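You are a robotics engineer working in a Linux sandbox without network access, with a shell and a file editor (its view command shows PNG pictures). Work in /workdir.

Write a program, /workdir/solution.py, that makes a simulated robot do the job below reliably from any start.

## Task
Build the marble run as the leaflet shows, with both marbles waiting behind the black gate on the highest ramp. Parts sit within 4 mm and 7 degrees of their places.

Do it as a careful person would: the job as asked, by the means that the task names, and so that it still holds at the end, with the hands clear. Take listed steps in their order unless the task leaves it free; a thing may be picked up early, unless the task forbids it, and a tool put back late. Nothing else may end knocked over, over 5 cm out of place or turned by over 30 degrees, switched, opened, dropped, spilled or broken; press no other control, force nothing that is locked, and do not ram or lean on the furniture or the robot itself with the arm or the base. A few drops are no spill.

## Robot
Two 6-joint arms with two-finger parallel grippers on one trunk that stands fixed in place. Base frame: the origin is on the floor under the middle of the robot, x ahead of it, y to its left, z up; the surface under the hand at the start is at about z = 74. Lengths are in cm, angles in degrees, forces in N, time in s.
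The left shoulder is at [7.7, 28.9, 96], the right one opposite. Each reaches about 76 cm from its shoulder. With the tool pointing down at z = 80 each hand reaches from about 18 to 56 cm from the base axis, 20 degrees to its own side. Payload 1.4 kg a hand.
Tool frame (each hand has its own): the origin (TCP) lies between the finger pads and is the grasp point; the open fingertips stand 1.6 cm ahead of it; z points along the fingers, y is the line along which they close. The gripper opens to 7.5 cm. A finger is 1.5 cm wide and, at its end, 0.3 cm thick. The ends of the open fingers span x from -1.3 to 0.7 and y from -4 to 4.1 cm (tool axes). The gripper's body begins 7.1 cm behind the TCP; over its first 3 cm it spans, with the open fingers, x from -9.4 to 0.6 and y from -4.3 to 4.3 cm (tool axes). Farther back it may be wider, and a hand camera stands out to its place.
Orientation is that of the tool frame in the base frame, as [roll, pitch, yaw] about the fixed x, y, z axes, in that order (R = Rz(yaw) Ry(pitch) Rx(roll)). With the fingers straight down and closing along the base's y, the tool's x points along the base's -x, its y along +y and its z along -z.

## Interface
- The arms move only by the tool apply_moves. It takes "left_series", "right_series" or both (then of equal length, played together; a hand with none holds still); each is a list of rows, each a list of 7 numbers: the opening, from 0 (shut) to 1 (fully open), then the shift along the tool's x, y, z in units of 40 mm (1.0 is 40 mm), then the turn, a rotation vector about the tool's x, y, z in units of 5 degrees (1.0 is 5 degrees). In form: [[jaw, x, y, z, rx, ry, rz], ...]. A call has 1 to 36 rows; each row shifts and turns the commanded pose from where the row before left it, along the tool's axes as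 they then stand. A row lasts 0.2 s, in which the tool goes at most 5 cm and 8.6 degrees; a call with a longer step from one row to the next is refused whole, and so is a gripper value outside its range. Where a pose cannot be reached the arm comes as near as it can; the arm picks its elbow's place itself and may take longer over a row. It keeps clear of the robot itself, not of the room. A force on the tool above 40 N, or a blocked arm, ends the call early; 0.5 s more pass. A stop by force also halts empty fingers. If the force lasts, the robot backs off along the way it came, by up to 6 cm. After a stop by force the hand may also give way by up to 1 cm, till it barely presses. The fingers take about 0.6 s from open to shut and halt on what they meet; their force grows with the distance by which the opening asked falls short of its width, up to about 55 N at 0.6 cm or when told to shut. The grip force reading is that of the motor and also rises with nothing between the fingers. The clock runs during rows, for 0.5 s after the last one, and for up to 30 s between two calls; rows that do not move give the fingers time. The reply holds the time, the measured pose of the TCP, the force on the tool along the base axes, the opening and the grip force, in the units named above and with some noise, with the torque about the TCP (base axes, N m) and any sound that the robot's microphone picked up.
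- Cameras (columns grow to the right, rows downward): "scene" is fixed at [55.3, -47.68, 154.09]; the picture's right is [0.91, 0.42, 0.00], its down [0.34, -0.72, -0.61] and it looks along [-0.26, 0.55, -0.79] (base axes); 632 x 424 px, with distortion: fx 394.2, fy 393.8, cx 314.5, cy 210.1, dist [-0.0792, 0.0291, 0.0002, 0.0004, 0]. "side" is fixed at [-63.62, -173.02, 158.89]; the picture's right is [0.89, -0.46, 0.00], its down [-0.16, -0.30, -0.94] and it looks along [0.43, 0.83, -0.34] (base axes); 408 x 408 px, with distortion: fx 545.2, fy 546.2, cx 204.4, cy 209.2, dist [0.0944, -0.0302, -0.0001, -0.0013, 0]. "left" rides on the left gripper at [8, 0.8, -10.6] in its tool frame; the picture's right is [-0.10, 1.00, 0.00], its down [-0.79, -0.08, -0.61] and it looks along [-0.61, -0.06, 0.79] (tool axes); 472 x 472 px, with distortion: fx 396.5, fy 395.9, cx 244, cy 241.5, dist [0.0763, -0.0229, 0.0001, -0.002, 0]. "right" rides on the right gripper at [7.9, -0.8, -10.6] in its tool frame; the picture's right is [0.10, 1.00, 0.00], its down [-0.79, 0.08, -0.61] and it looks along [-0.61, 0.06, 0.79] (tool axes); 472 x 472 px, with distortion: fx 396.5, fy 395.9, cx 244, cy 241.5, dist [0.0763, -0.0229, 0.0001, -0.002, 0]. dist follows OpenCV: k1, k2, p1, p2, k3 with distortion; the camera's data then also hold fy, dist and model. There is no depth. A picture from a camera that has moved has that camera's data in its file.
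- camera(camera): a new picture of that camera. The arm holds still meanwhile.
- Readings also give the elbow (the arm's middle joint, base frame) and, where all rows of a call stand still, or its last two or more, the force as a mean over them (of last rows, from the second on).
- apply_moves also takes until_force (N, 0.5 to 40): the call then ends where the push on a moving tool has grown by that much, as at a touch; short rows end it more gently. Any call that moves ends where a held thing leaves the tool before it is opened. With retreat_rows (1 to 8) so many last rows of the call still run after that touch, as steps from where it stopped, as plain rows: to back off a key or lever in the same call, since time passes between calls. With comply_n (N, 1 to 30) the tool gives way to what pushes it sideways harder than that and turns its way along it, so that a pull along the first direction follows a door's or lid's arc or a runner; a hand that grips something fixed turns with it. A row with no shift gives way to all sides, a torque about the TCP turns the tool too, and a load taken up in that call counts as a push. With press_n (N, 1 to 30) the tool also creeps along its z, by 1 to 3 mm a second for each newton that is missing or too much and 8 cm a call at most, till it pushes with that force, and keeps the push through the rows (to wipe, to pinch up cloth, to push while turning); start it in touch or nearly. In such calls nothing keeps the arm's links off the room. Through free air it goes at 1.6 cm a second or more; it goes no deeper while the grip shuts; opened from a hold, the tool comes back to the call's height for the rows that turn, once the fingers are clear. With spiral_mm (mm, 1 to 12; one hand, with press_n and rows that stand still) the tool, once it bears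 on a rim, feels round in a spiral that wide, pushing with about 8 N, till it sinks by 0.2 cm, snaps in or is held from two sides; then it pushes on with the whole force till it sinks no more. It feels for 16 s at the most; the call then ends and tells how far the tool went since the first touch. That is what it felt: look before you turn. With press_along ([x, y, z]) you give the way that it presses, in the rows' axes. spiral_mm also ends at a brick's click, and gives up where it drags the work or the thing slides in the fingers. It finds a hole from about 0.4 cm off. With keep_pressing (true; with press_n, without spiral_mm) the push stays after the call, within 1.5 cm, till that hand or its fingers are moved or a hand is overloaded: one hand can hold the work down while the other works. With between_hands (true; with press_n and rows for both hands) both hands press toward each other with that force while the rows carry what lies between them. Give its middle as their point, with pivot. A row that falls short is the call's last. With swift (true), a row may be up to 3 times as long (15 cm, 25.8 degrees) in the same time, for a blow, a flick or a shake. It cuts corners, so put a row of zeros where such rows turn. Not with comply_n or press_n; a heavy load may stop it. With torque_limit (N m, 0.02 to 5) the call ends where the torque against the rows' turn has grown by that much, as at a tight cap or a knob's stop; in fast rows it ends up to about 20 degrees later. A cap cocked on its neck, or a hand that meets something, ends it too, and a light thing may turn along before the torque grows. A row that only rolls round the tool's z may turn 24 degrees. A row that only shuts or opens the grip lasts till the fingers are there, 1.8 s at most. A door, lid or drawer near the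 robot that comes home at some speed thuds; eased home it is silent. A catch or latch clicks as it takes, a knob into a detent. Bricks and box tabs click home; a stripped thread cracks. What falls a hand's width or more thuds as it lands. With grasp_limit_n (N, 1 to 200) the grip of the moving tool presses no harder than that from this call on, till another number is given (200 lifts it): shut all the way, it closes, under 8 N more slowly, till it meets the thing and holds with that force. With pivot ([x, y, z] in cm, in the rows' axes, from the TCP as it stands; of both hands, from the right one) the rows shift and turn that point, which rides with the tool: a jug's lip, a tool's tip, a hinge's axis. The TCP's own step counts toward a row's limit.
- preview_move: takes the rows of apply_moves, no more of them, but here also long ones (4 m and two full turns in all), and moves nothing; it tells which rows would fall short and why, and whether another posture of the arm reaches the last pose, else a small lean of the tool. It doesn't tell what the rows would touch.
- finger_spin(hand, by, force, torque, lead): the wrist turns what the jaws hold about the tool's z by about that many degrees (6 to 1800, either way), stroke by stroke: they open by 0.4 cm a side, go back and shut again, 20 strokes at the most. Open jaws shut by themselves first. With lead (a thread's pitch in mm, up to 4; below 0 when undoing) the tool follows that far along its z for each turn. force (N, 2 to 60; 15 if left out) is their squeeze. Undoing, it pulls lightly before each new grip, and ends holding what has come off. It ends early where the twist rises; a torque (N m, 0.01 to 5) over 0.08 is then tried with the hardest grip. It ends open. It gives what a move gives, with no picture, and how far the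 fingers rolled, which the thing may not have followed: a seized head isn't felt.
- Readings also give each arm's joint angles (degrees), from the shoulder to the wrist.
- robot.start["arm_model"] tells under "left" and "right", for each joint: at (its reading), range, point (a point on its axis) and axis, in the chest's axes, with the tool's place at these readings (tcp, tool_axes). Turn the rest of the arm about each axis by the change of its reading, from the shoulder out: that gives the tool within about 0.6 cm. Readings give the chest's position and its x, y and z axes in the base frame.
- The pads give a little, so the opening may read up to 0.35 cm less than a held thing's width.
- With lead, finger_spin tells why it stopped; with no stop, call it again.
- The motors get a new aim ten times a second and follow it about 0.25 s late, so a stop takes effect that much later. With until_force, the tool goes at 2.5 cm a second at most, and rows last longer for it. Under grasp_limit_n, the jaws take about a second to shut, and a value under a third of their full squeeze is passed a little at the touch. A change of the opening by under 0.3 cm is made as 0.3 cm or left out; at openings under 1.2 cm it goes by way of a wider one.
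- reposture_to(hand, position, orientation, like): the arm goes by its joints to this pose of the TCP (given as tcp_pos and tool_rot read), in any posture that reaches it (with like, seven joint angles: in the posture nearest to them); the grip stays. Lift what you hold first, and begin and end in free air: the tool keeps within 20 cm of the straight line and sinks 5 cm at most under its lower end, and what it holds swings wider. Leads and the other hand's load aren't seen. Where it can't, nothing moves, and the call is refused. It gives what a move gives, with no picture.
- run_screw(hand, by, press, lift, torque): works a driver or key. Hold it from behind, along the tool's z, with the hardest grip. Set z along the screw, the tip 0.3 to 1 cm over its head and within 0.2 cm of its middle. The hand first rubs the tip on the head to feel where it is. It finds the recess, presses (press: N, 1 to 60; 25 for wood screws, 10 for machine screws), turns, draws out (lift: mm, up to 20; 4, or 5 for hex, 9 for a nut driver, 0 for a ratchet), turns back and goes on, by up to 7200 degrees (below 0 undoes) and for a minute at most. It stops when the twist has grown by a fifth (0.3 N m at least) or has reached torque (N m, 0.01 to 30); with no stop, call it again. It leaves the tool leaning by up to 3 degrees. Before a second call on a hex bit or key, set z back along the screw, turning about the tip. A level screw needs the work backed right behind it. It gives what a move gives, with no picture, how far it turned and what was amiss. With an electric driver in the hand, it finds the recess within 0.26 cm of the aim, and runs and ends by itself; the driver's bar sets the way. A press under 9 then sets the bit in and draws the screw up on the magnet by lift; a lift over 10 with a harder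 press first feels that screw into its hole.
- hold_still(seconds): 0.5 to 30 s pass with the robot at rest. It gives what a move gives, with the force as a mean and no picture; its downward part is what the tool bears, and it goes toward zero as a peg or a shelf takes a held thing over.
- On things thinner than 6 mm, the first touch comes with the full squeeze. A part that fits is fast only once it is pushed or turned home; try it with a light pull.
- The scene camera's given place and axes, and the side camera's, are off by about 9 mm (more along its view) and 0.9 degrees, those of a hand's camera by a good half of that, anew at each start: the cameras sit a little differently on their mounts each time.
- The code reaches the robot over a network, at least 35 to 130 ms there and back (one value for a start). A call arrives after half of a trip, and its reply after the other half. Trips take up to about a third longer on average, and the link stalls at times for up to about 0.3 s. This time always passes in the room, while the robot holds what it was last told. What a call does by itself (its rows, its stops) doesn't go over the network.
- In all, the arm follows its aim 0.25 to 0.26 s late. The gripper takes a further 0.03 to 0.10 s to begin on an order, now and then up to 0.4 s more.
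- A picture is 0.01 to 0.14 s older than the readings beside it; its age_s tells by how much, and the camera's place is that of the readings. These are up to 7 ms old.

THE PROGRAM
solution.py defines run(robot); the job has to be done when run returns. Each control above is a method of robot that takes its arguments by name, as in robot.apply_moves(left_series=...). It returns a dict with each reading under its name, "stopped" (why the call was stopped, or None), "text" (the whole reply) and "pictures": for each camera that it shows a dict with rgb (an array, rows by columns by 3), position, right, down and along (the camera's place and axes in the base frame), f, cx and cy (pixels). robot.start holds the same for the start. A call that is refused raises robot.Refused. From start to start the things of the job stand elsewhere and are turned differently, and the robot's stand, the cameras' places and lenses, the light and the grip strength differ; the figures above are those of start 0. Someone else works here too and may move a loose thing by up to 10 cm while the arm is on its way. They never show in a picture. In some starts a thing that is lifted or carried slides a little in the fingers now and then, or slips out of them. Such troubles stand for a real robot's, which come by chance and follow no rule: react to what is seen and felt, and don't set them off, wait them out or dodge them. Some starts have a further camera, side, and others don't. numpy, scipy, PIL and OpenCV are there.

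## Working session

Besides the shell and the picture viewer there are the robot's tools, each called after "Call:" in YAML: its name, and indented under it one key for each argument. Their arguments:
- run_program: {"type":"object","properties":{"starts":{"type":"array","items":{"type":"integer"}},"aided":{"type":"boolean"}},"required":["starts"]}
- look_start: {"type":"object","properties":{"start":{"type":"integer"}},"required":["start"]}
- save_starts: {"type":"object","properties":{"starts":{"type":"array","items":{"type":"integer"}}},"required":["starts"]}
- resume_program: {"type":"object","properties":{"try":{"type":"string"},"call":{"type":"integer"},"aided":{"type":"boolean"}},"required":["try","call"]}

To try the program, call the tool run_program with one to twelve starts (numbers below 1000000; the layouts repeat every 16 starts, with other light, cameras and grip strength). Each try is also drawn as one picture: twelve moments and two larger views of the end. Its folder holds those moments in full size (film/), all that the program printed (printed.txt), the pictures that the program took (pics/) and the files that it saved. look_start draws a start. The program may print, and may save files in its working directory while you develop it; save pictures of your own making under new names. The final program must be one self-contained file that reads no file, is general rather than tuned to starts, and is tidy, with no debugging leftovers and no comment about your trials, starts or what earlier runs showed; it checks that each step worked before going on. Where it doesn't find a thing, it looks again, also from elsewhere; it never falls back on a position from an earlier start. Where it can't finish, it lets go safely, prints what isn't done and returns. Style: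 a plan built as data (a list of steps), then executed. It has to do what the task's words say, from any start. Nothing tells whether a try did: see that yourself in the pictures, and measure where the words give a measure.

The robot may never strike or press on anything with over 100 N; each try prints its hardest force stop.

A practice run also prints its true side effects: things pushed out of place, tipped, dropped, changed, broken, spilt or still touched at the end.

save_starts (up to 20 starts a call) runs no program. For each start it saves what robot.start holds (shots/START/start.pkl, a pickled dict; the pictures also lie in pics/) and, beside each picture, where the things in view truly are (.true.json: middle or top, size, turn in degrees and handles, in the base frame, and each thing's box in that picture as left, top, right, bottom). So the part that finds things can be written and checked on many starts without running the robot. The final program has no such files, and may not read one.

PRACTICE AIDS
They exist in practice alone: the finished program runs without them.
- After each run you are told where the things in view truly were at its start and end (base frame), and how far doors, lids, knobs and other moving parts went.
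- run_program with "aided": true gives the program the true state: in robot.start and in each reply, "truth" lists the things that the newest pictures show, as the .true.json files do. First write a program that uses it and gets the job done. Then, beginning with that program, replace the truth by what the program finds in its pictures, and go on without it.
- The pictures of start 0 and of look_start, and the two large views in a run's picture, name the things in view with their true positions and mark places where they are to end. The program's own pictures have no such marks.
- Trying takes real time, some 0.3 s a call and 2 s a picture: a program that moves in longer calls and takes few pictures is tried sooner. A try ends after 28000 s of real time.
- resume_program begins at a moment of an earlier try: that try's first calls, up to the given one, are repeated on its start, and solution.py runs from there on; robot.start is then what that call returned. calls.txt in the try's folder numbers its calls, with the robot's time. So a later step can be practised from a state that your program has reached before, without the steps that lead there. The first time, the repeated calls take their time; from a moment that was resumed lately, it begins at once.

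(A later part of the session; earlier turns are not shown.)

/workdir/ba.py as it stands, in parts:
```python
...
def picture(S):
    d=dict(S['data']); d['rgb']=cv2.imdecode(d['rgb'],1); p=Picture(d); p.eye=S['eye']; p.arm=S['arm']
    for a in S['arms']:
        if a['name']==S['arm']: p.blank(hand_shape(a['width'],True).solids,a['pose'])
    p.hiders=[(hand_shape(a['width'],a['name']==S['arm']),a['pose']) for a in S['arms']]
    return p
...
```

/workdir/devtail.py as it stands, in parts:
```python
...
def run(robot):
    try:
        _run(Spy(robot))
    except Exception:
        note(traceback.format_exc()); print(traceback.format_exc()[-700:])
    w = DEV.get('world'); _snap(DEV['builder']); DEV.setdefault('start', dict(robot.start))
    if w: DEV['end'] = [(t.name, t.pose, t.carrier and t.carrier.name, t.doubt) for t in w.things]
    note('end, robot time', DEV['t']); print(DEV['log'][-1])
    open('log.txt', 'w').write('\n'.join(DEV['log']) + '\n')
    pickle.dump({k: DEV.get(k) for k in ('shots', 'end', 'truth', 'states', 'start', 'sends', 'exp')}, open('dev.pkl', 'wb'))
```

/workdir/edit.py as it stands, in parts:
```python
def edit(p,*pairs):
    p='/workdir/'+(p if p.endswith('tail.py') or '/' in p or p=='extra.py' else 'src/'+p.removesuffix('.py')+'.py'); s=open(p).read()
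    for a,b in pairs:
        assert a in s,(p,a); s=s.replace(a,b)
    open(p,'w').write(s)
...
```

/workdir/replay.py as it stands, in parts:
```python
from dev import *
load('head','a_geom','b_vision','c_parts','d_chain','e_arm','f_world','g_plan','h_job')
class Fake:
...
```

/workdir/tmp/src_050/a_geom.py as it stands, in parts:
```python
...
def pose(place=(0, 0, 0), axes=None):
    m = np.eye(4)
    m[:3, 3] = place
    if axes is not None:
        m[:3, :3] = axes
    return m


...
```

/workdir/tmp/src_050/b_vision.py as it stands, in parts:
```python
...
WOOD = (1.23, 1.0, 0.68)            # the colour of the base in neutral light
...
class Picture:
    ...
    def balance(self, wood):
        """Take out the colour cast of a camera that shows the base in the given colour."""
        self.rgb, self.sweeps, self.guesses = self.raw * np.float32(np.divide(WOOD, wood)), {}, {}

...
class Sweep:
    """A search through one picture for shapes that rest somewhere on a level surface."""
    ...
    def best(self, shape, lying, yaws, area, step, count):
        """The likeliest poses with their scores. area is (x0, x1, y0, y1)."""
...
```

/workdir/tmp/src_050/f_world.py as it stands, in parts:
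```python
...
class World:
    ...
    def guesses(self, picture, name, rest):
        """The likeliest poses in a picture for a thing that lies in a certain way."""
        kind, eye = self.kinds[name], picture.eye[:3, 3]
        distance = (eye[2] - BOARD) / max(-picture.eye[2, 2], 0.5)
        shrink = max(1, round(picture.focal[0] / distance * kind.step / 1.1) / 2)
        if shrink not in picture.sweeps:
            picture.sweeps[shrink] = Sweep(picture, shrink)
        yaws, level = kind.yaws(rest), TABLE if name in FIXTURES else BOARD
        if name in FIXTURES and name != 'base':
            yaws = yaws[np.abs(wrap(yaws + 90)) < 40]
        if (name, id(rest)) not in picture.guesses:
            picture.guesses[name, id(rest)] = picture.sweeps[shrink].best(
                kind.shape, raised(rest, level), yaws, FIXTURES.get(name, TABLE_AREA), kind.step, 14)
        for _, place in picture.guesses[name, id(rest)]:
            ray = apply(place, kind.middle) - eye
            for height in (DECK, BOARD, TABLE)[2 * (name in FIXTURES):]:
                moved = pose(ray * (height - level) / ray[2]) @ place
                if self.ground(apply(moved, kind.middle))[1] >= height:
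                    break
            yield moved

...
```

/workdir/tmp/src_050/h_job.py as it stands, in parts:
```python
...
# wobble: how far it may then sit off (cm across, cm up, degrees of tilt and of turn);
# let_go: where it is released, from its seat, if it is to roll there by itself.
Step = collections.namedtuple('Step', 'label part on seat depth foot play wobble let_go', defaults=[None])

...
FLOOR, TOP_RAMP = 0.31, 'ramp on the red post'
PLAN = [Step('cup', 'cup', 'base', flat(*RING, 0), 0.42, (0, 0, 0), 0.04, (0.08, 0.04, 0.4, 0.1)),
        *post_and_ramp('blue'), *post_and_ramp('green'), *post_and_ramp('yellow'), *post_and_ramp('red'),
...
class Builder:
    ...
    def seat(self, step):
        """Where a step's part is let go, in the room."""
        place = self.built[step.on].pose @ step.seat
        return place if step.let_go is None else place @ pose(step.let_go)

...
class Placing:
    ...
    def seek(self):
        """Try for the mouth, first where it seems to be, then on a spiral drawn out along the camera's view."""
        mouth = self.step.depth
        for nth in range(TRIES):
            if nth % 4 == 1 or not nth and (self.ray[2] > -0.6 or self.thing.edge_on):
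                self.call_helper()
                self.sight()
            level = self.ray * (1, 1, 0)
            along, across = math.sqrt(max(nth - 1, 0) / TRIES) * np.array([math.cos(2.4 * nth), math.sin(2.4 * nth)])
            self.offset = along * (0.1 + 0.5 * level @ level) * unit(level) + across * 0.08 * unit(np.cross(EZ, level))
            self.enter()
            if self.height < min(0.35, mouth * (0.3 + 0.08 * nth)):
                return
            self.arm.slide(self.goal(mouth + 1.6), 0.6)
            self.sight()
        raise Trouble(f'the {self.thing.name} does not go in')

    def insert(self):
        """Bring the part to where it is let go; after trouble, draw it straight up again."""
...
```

```bash
cd /workdir; for r in runs/04[0-9]_* runs/050_*; do [ -f $r/log.txt ] || continue; echo -n "${r#runs/}: "; awk '/WORK/{c=($5=="cup")} c&&/pressed to|entered|CHECK cup/' $r/log.txt | sed -E 's/\[[0-9]+c [0-9]+p [0-9]+s\] +//; s/F \[[^]]*\] //; s/TRUE.*tilt ([0-9.]+).*/T\1/; s/pressed to [-0-9.]+: //; s/CHECK cup ([a-z]+) [^[]*/\1 /; s/slid \[ *[-0-9.]+ +[-0-9.]+ +([-0-9.]+) *\]/s\1/; s/entered h [-0-9.]+/E/; s/ +/ /g' | tr '\n' '|' | cut -c1-200; echo; done; grep "CHECK cup" runs/050_start161/log.txt
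```

```text
040_start126: 
041_start126: right [-0.06 -0.02 -0.21 -0.15 3.09 0. ] T0|

042_start116: h 0.02 s0. T0|E T0|right [-0.03 0.09 0. 0.08 -0.07 0. ] T0|right [-0.01 0.03 0. 0.03 -0.11 -0. ] T0|

042_start117: h 0.04 s0. T1|E T1|right [ 0.14 0.01 0.01 0.23 -0.01 -0. ] T0|right [ 0.01 0.07 -0.03 0.18 0.17 -0. ] T0|

042_start119: h 0.01 s0. T0|E T0|right [-0.03 -0.04 0. -0.01 -0.04 0. ] T0|right [-0.01 -0.1 -0.03 0.06 -0.03 0. ] T0|

042_start121: h 0.04 s-0. T0|E T0|right [-0.03 0.09 0.01 0.1 -0.23 0. ] T0|right [-0.05 0.11 -0.06 -0.08 0.19 -0. ] T0|

042_start123: h 0.06 s-1.67 T1|E T1|right [0. 0. 0.06 0.21 0.12 0. ] T0|right [ 0.05 -0.16 -0.03 0.01 -0.09 -0. ] T0|

042_start125: h 0.00 s0. T0|E T0|right [-0.02 -0.04 -0.01 0. 0.05 0. ] T0|right [ 0.02 -0.08 -0.02 0.01 -0.11 -0. ] T0|

043_start129: h 0.13 s3.03 T4|E T4|h 0.06 s0. T1|E T1|right [ 0.23 0.02 0.08 0.11 -0.07 -0. ] T0|right [ 0.01 0. -0.02 0.13 0.42 -0. ] T0|

043_start130: h -0.02 s0. T0|E T0|right [-0.04 -0.01 -0. 0.05 0.2 0. ] T0|right [ 0.04 -0.04 -0.02 0.03 -0.27 -0. ] T0|

043_start131: h -0.07 s1.1 T0|E T0|askew [ 0.65 -0.23 0.22 0.82 1.72 0. ] T0|right [ 0.07 -0. -0.02 0.24 -0.04 -0. ] T0|right [ 0.07 0.04 -0.03 -0.05 0.12 -0. ] T0|

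043_start134: h -0.03 s0. T1|E T1|right [ 0.02 0.01 -0.02 -0.14 0.2 -0. ] T0|right [ 0.12 -0.06 -0.03 -0.14 -0.15 0. ] T0|

043_start136: h 0.05 s-0. T1|E T1|right [ 0.03 -0.13 0.02 0.01 -0.21 -0. ] T0|right [ 0.04 -0.08 -0.03 -0.11 -0.49 -0. ] T0|

043_start138: h -0.00 s0. T0|E T0|right [-0.01 0.02 0.01 0.08 -0.03 0. ] T0|right [-0.02 0.08 -0.03 -0.1 -0.01 0. ] T0|

043_start142: h 0.03 s-0. T0|E T0|right [ 0.26 -0.02 -0.01 0.31 -0.16 -0. ] T0|

043_start143: h 0.01 s0. T0|E T0|right [-0.04 0.01 -0. -0.06 0. 0. ] T0|right [-0.06 -0.1 -0.02 0.09 -0.04 -0. ] T0|

044_start140: h -0.06 s0. T0|E T0|right [ 0.05 0.01 -0.01 0.05 -0.03 0. ] T0|

044_start142: h 0.07 s0. T0|E T0|right [ 0.15 0.02 0.04 0.17 -0.08 -0. ] T0|right [ 0.01 0.03 -0.22 -1.27 1.84 0.02] T0|

045_start140: right [ 0.05 0.04 -0.02 -0.02 -0.19 0. ] T0|

046_start1: h 0.16 s0. T0|E T0|h 0.16 s3.22 T4|E T4|right [ 0.3 0.07 0.12 0.5 -0.53 -0.01] T0|right [ 0.01 -0.01 -0.01 -0.03 0.45 0. ] T0|

046_start11: h 0.02 s0. T1|E T1|right [-0.04 -0.01 0.01 0.06 -0.05 0. ] T0|right [ 0. -0.12 -0.02 0.08 0.05 -0. ] T0|

046_start14: h 0.00 s0.12 T0|E T0|right [ 0.15 -0.05 0.04 0.32 -0.09 -0. ] T0|right [ 0.03 -0.03 -0.01 0.01 0.33 0. ] T0|

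046_start28: h 0.10 s3.11 T4|E T4|right [ 0.04 -0. 0.03 -0.06 0.03 0. ] T0|right [-0.01 0.01 -0.01 0.02 -0.13 -0. ] T0|

046_start6: h -0.01 s0. T0|E T0|right [ 0.06 -0.01 -0.01 -0.12 -0.07 -0. ] T0|right [ 0.09 -0.04 -0.03 -0.09 -0.17 0. ] T0|

047_start131: right [ 0.05 0.06 -0.03 -0.04 0.16 -0. ] T0|

048_start144: h -0.01 s0. T0|E T0|right [-0.02 0.05 -0. -0.11 0.23 -0. ] T0|

048_start146: h 0.01 s-0. T0|E T0|right [-0. -0.02 0.01 -0.42 -0.24 -0. ] T0|

048_start148: h -0.06 s0. T0|E T0|right [-0.01 -0.01 0. -0.02 -0.07 0. ] T0|right [ 0.02 -0.14 -0.03 0.09 0.07 0. ] T0|

048_start149: h -0.03 s0. T1|E T1|right [-0. 0.06 0. 0.23 -0.08 0. ] T0|right [ 0.01 0.07 -0.03 0.1 0.12 -0. ] T0|

049_start144: right [ 0.05 0. -0.01 -0.02 -0.02 -0. ] T0|

050_start160: h 0.08 s-0. |E |right [-0.01 0.15 0.05 0.04 -0.37 0. ] |right [-0.05 -0.07 -0.01 0.1 -0.04 -0. ] |

050_start161: h 0.09 s3. |E |right [ 0.01 -0.05 0.06 0.76 3.13 0.03] |right [-0.21 -0.21 -0.12 -0.91 5.09 -0.01] |

050_start162: h -0.04 s-0. |E |right [ 0.01 -0.03 0.01 -0.38 0.11 0. ] |right [-0. 0.03 -0.01 -0.01 -0.15 0. ] |

050_start163: h 0.00 s0.04 |E |right [ 0.1 -0.04 0.03 0.06 -0.1 -0. ] |right [ 0.03 0.03 -0.03 0.05 0.26 -0. ] |

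050_start167: h 0.00 s0. |E |right [ 0.05 0.09 0.01 0.06 -0.13 0. ] |right [ 0.01 -0.06 -0.02 -0.01 0.12 0. ] |

050_start168: h 0.00 s-0. |E |right [ 0.02 0.02 -0.01 -0.06 0.23 0. ] |right [ 0.08 -0.02 -0.03 -0.12 -0.27 0. ] |

050_start170: h -0.02 s0. |E |right [ 0.06 -0.06 0. 0.12 -0.23 -0. ] |right [-0.02 0.04 -0.03 0.12 0.04 -0. ] |

[75c 27p 43s]   CHECK cup right 0.65/292/0.5 0.58/164/1.0 0.72/165/1.0 [ 0.01 -0.05  0.06  0.76  3.13  0.03] 
[455c 169p 116s]   CHECK cup right 0.64/1556/0.4 0.49/135/0.8 0.61/122/0.7 [-0.21 -0.21 -0.12 -0.91  5.09 -0.01] 
```

```bash
cd /workdir; cat src/e_arm.py; sed -n 1,280p src/c_parts.py | grep -n "lru_cache\|def " 
```

```text
# ---------------------------------------------------------------- one arm

class Trouble(Exception):
    """Something did not go as it should; the step is looked at afresh."""
    weight = 4          # as how many actions it counts


class DeadEnd(Trouble):
    """A part is not found, or no grasp brings it to its place."""
    weight = 13


@contextlib.contextmanager
def reporting():
    """Tell of trouble, and go on."""
    try:
        yield
    except Trouble as trouble:
        print(trouble)


SAG = np.array([0, 0.02, 0.11, 0.2, 1.1, 0])              # degrees for each N m of weight
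FRICTION = np.array([[0.5, 0.44, 0.35, 0.88, 0.78, 0.82],   # degrees of aim that it swallows,
                     [0, 0.12, 0.17, 0.15, 0.2, 0]])       # and more for each N m
PULSE_GAIN = np.array([0.45, 0.9, 0.7, 0.55, 0.5, 0.5])
LEAST_STEP = np.array([0.25, 0.2, 0.25, 0.03, 0.03, 0.06])
NIMBLE = np.array([0.12, 0.12, 0.12, 0.6, 0.6, 1.5])        # how gladly a joint is used to trim
ERROR_SPREAD = np.array([[2.0] * 6,                             # joint offsets
                         [1e-3, 0.15, 0.2, 0.4, 0.8, 0.5],      # bending for each N m
                         [1.2, 1.2, 0.7, 0.5, 0.5, 0.5],        # pose of the arm's foot
                         [0.2, 0.2, 0.2, 1.0, 1.0, 1.0]]).ravel()   # pose of the hand
BALL_RADII = np.array([5.0, 5.0, 6.0, 5.0, 4.5, 4.5, 5.0, 5.0, 4.5, 4.5])


class Arm:
    """An arm with soft, sticky joints whose readings are off by errors that can be calibrated.

    q is the joints' reading, aim what they were last told, and pose the tool's true pose.
    """

    def __init__(self, robot, name):
        start = robot.start
        self.robot, self.name = robot, name
        self.chain = Chain(start['arm_model'][name], start['chest position'])
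        self.slack, self.stiction = np.ones((2, 2, 6))  # learnt factors on friction, down and up
        self.set_errors(np.zeros(len(ERROR_SPREAD)))
        self.read(start)
        self.mount = inverse(self.chain.tool(self.q)) @ Picture(start['pictures'][name]).eye
        self.opening, self.calibrated, self.grasp = self.width, False, None
        self.wary = False                               # whether the robot has stopped it before
        self.resync()

    def set_errors(self, errors):
        self.errors = errors
        self.offsets, self.bending, foot, hand = errors.reshape(4, 6)
        self.foot, self.hand = swung(np.eye(4), foot, self.chain.foot), nudge(hand)

    def true_angles(self, q):
        q = q + self.offsets
        return q + self.bending * self.chain.torques(q)

    def tool(self, q):
        return self.foot @ self.chain.tool(self.true_angles(q)) @ self.hand

    @property
    def pose(self):
        return self.tool(self.q)

    def joints_for(self, tool):
        """Readings at which the tool truly has these poses, and their room to the limits."""
        angles, room = self.chain.solve(inverse(self.foot) @ tool @ inverse(self.hand))
        q = angles - self.offsets - self.bending * self.chain.torques(angles)
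        return q, np.where(room > -6, self.chain.room(q), room)

    def centred(self, held):
        """A held part's pose in the hand, put straight between the pads."""
        return nudge(six_of(held @ self.grasp.tool) * (1, 0, 1, 0, 1, 0)) @ inverse(self.grasp.tool)

    def balls(self, q):
        """Centres of balls that cover the arm from the shoulder to the hand."""
        points, pins, tool = self.chain.links(self.true_angles(q))
        shoulder, elbow, wrist, pivot = np.moveaxis(points, -2, 0)
        centres = [shoulder + (elbow - shoulder) * k for k in (0.4, 0.7, 1)]
        centres += [elbow + (wrist - elbow) * k for k in (0.25, 0.5, 0.75, 1)]
        centres += [pivot, pivot - 5 * self.chain.hand * pins[..., 4, :], pivot + 5 * tool[..., :3, 2]]
        return apply(self.foot, np.stack(centres, axis=-2))

    def bodies(self):
        """The hand and the links as they hide things from a camera, each with its pose."""
        shape, balls = Shape(), np.r_[[self.chain.foot - 8 * EZ], self.balls(self.q)]
        corners = 3.8 * np.r_[np.eye(3), -np.eye(3), unit(list(itertools.product((-1, 1), repeat=3)))]
        shape.solids = [Solid(np.r_[balls[a] + corners, balls[b] + corners])
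                        for a, b in ((0, 3), (3, 7), (7, 10), (8, 9))]
        return [(hand_shape(self.width, False), self.pose), (shape, np.eye(4))]

    def calibrate(self, sights, base, doubt):
        """Fit the errors to sights of the base: (reading, its pose to the camera, covariance).

        The base may stand about doubt cm off the given pose. Returns its fitted pose and the worst misfit.
        """
        qs, seens, covers = map(np.array, zip(*sights))
        whiten = inverse(np.linalg.cholesky(covers + np.diag([0.08] * 3 + [0.13] * 3) ** 2))
        centre = pose(base[:3, 3])

        def placed(z):
            return swung(base, doubt * np.r_[z[:2], 0, 0, 0, z[2]], base[:3, 3])

        def misses(z):
            self.set_errors(z[3:] * ERROR_SPREAD)
            off = inverse(centre) @ self.tool(qs) @ self.mount @ seens @ inverse(placed(z)) @ centre
            return np.r_[(whiten @ six_of(off)[..., None]).ravel(), z]

        z = np.zeros(3 + len(ERROR_SPREAD))
        for _ in range(4):
            now = misses(z)
            slopes = np.array([misses(z + step) - now for step in 1e-3 * np.eye(len(z))]).T * 1e3
            z = z - np.linalg.lstsq(slopes, now, rcond=None)[0]
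        return placed(z), np.linalg.norm(misses(z)[:-len(z)].reshape(-1, 6), axis=1).max()

    def read(self, reply):
        """Take in a reply; the tool's place refines the coarser joint readings."""
        q = np.array(reply[self.name + '_joint angles'])[JOINTS]
        place = self.chain.tool(q)[:3, 3]
        slopes = self.chain.slopes(q, place)[:3]
        off = np.array(reply[self.name + '_tcp_pos']) - place
        self.q = q + slopes.T @ np.linalg.solve(slopes @ slopes.T + 0.1 * np.eye(3), off)
        self.width = reply[self.name + '_grip_width']

    def resync(self):
        """Make the command known again, by telling the arm to be where it is."""
        self.aim = self.q.copy()
        tool = self.chain.tool(self.q)
        try:
            self.read(self.robot.reposture_to(
                hand=self.name, position=tool[:3, 3].tolist(), like=np.insert(self.q, 2, 0).tolist(),
                orientation=Rotation.from_matrix(tool[:3, :3]).as_euler('xyz', degrees=True).tolist()))
        except self.robot.Refused:
            pass

    def rows(self, path, opening):
        """The robot's rows for a path of joint aims."""
        tools = self.chain.tool(np.array(path))
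        steps = six_of(inverse(tools[:-1]) @ tools[1:]) / (4, 4, 4, 5, 5, 5)
        return np.c_[np.full(len(steps), min(opening / 7.5, 1)), steps]

    def refused(self, qs, opening):
        """For each of a row of postures, whether the robot would stop short of it to keep clear of itself."""
        try:
            reply = self.robot.preview_move(**{self.name + '_series': self.rows([self.aim, *qs], opening).tolist()})
        except self.robot.Refused:
            return [True] * len(qs)
        short = re.findall(r'\d+', reply['text'].partition('fall short')[2].partition('(')[0])
        return [str(row + 1) in short for row in range(len(qs))]

    def send(self, aims, **options):
        """Play joint aims, one to a row."""
        path = [self.aim]
        for aim in np.clip(aims, self.chain.limits[0] + 0.2, self.chain.limits[1] - 0.2):
            distance, angle = gap(*self.chain.tool(np.array([path[-1], aim])))
            path += list(np.linspace(path[-1], aim, int(max(distance / 4.6, angle / 8)) + 2)[1:])
        rows = self.rows(path, self.opening)
        for some in np.array_split(rows, math.ceil(len(rows) / 36)):
            reply = self.robot.apply_moves(**{self.name + '_series': some.tolist()}, **options)
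            self.read(reply)
            if reply['stopped'] or 'out of reach' in reply['text']:
                self.wary |= not reply['stopped']
                self.resync()
                raise Trouble(f"the {self.name} arm was stopped: {reply['stopped'] or 'out of reach'}")
        self.aim = path[-1]

    def lengths(self, path):
        """How long each step of a joint path is, in cm or the like."""
        tools = self.chain.tool(path)
        steps = six_of(inverse(tools[:-1]) @ tools[1:])
        return np.max([np.linalg.norm(steps[:, :3], axis=1), np.linalg.norm(steps[:, 3:], axis=1) / 1.9,
                       np.abs(np.diff(path, axis=0)).max(axis=1) / 2], axis=0)

    def lead(self, q, way=0, factors=np.ones((2, 6))):
        """The aim that holds the joints at q, or just makes them move on up or down."""
        torques = self.chain.torques(q)
        friction = (FRICTION[0] + FRICTION[1] * np.abs(torques)) * np.where(way > 0, *factors[::-1])
        return q - SAG * torques + way * friction

    @staticmethod
    def learn(factors, way, short):
        """Correct the factors on friction by how far the joints fell short."""
        for j in np.flatnonzero(way):
            side = int(way[j] > 0)
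            factors[side, j] = np.clip(factors[side, j] + np.clip(short[j], -0.2, 0.2), 0.4, 1.9)

    def follow(self, path, pace, free=True):
        """Go along a joint path at some cm a row, each joint led by the width of its friction."""
        times = np.r_[0, np.cumsum(self.lengths(path) / pace + 1e-6)]
        ticks = np.linspace(0, times[-1], math.ceil(times[-1]) + 1)
        qs = np.array([np.interp(ticks, times, joint) for joint in path.T]).T
        qs = np.r_[qs[:1], qs[:1], qs, qs[-1:], qs[-1:]]
        qs = (qs[:-2] + 2 * qs[1:-1] + qs[2:]) / 4
        way, aims, moving = np.zeros(6), [], np.ptp(path, axis=0) > 0.12
        for before, q in zip(qs, qs[1:]):
            way = np.where(np.abs(q - before) > 0.004, np.sign(q - before), way)
            aims.append(self.lead(q, way, self.slack))
        self.send(np.where(moving, aims + aims[-1:] * 2 + [self.lead(path[-1])], self.aim))
        if free and np.abs(path[-1] - self.q).max() > 1.5:
            self.resync()
        elif free:
            way *= np.abs(path[-1] - path[0]) > 2
            self.learn(self.slack, way, 0.2 * (path[-1] - self.q) * way)

    def line(self, goal, partly=False):
        """The joint path on which the tool goes straight to a pose, or partly: as far as it can."""
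        now = self.pose
        step = six_of(inverse(now) @ goal)
        count = math.ceil(max(np.linalg.norm(step[:3]), np.linalg.norm(step[3:]) / 2)) + 2
        path, room = self.joints_for(np.array([now @ nudge(step * k) for k in np.linspace(0, 1, count)]))
        able = np.cumprod(room[1:] >= min(0.5, room[0])) > 0
        if not able[0 if partly else -1]:
            raise Trouble(f'the {self.name} arm cannot reach that far')
        return np.r_[[self.q], path[1:][able]]

    def slide(self, goal, pace=0.8, free=True):
        self.follow(self.line(goal), pace, free)

    def retreat(self, away, distance):
        """Draw the hand out of a tight place, as far as it can go."""
        self.follow(self.line(away(self.pose, distance), True), 0.65)

    def pulse(self, step):
        """Move joints by fractions of a degree, with a short push beyond their friction."""
        way, before = np.sign(step), self.q
        push = self.lead(before, way, self.stiction) + step / PULSE_GAIN
        self.send(np.where(way, [self.lead(before), push, push, self.lead(before + step)], self.aim))
        self.learn(self.stiction, way, 0.4 * (before + step - self.q) * way / PULSE_GAIN)

    def miss(self, goal, point, sinking):
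        """What is left to go for a point on the hand, and how the joints act on that.

        If the shoulder is yet to sink to the goal's height, it is what will be left then.
        """
        now = self.pose
        at = apply(now, point)
        left = np.r_[apply(goal, point) - at, turn_of(goal[:3, :3] @ now[:3, :3].T)]
        slopes = self.chain.slopes(self.true_angles(self.q), apply(inverse(self.foot), at))
        if sinking:
            across = np.eye(6) - np.outer(slopes[:, 1] / slopes[2, 1], np.eye(6)[2])
            return across @ left, across @ slopes
        return left, slopes

    def trim(self, goal, point, near, straight, sinking=False):
        """One pulse that brings a point on the hand toward a goal. True if none is needed.

        near is the miss (cm) that is put up with along each axis, straight that in degrees.
        """
        scale = np.r_[np.ones(3) * near, [straight] * 3]
        left, slopes = self.miss(goal, point, sinking)
        left, slopes = left / scale, slopes / scale[:, None]
        if np.linalg.norm(left.reshape(2, 3), axis=1).max() < 1:
            return True
        for _ in range(2):
            step = np.linalg.solve(slopes.T @ slopes + np.diag(0.12 / NIMBLE ** 2), slopes.T @ left)
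            slopes = slopes * (np.abs(step) > LEAST_STEP)
        step[np.abs(step) < LEAST_STEP] = 0
        if step.any():
            self.pulse(step / max(1, np.abs(step).max() / 1.5))
        return not step.any()

    def sink(self, point, drop):
        """Lower a point on the hand by the shoulder alone, so that no other joint jerks."""
        _, slopes = self.miss(self.pose, point, False)
        self.follow(np.array([self.q, self.q - np.eye(6)[1] * drop / slopes[2, 1]]), 0.15, free=False)

    def relax(self):
        """Stop pushing on whatever the hand has met."""
        self.send([self.lead(self.q)] * 2)

    def grip(self, opening, force=200):
        self.opening = opening
        self.send([self.aim] * 3, grasp_limit_n=force)
26:def finger_rings(opening, side):
34:@functools.lru_cache(None)
35:def gripper(opening):
58:def hand_dots(opening):
64:def hand_shape(opening, own):
71:def finger_edges(opening):
87:def grasps(point, across, way, leans, width, gap=1.3, depth=0.6, cost=0.0):
98:    def __init__(self, shape, solids=None, turns=(0,), flips=(), holds=(), weight_at=None, step=0.5,
116:    def distance(self, points, radii=0):
124:    def takes(self, grasp):
131:    def resting(self, centre):
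144:    def yaws(self, rest):
153:    def up(self, place):
158:    def leans(self, place):
161:    def levelled(self, place):
167:def make_base():
179:def make_board(length, fittings):
189:def make_leaflet():
195:def make_post(colour):
212:def make_ramp():
240:def make_cup():
249:def make_gate():
261:def make_marble():
273:def make_kinds():
```

```bash
cd /workdir; cat edit.py; cat > tmp/e51.py <<'E'
import sys; sys.path.insert(0,'/workdir')
from edit import *
edit('b_vision',("""self.rgb, self.sweeps, self.guesses = self.raw * np.float32(np.divide(WOOD, wood)), {}, {}""",
"""self.rgb, self.guesses = self.raw * np.float32(np.divide(WOOD, wood)), {}"""))
edit('f_world',("""        if shrink not in picture.sweeps:
            picture.sweeps[shrink] = Sweep(picture, shrink)
""",""),
("picture.guesses[name, id(rest)] = picture.sweeps[shrink].best(","picture.guesses[name, id(rest)] = Sweep(picture, shrink).best("))
edit('h_job',("""# let_go: where it is released, from its seat, if it is to roll there by itself.
Step = collections.namedtuple('Step', 'label part on seat depth foot play wobble let_go', defaults=[None])""",
"""# let_go: where it is released, from its seat, if it is to roll there by itself;
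# rim: the radius of a foot so wide that one edge may stay perched on the mouth.
Step = collections.namedtuple('Step', 'label part on seat depth foot play wobble let_go rim',
                              defaults=[None, 0])"""),
("0.04, (0.08, 0.04, 0.4, 0.1)),","0.04, (0.08, 0.04, 0.4, 0.1), rim=2.95),"),
("""    @property
    def ray(self):""","""    @property
    def perch(self):
        \"\"\"How much higher than its middle the foot's edge is, by a clear tilt of the part.\"\"\"
        up = self.thing.pose[:3, 2] @ self.builder.seat(self.step)[:3, :3]
        tilt = np.linalg.norm(up[:2])
        return self.step.rim * tilt if tilt > 0.03 else 0

    @property
    def ray(self):"""),
("if self.height < min(0.35, mouth * (0.3 + 0.08 * nth)):","if self.height + self.perch < min(0.35, mouth * (0.3 + 0.08 * nth)):"))
E
python3 tmp/e51.py; sed -i "s/note('end, robot time', DEV\['t'\])/note('end, robot time', DEV['t'], 'MB', __import__('resource').getrusage(0).ru_maxrss \/\/ 1024)/" devtail.py; grep -n "end, robot" devtail.py; sed -i 's/,{k:(len(s.maps),s.image.shape) for k,s in p.sweeps.items()}//; s/for pic in (1,7,8)/for pic in (1,8)/' tmp/mem.py; python3 tmp/mem.py; awk 'length>118{print FILENAME": "FNR": "length}' src/*.py
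```

```text
def edit(p,*pairs):
    p='/workdir/'+(p if p.endswith('tail.py') or '/' in p or p=='extra.py' else 'src/'+p.removesuffix('.py')+'.py'); s=open(p).read()
    for a,b in pairs:
        assert a in s,(p,a); s=s.replace(a,b)
    open(p,'w').write(s)
def between(p,a,b,new):
    p='/workdir/src/'+p.replace('src/','').removesuffix('.py')+'.py'; s=open(p).read(); i=s.index(a); j=s.index(b,i) if b else len(s); open(p,'w').write(s[:i]+new+s[j:])
65:    note('end, robot time', DEV['t'], 'MB', __import__('resource').getrusage(0).ru_maxrss // 1024); print(DEV['log'][-1])
loaded (96, 96)
dump (162, 163)
[(1, None), (2, 'right'), (3, 'right'), (4, 'right'), (5, 'right'), (6, 'right'), (7, None), (8, 'right'), (9, 'left'), (10, 'left'), (11, 'left'), (12, 'left'), (13, 'left'), (14, 'right'), (15, 'left'), (16, 'right'), (17, 'right'), (18, 'right'), (19, 'right'), (20, 'right')]
state 1 (178, 178)
blue post 2 3.7 (181, 250)
green post 2 4.2 (229, 261)
yellow post 2 6.4 (229, 265)
red post 2 5.9 (229, 268)
cup 3 2.5 (238, 268)
marble 1 0.3 (238, 268)
gate 4 12.4 (241, 280)
ramp 5 22.6 (261, 282)
state 8 (261, 282)
blue post 2 2.3 (261, 282)
green post 2 3.5 (261, 282)
yellow post 2 4.9 (261, 282)
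red post 2 4.2 (261, 282)
cup 3 1.5 (261, 282)
marble 1 0.1 (261, 282)
gate 4 7.8 (261, 282)
ramp 5 20.0 (261, 282)
src/g_plan.py: 162: 120
src/h_job.py: 480: 120
src/h_job.py: 560: 121
src/h_job.py: 735: 119
```

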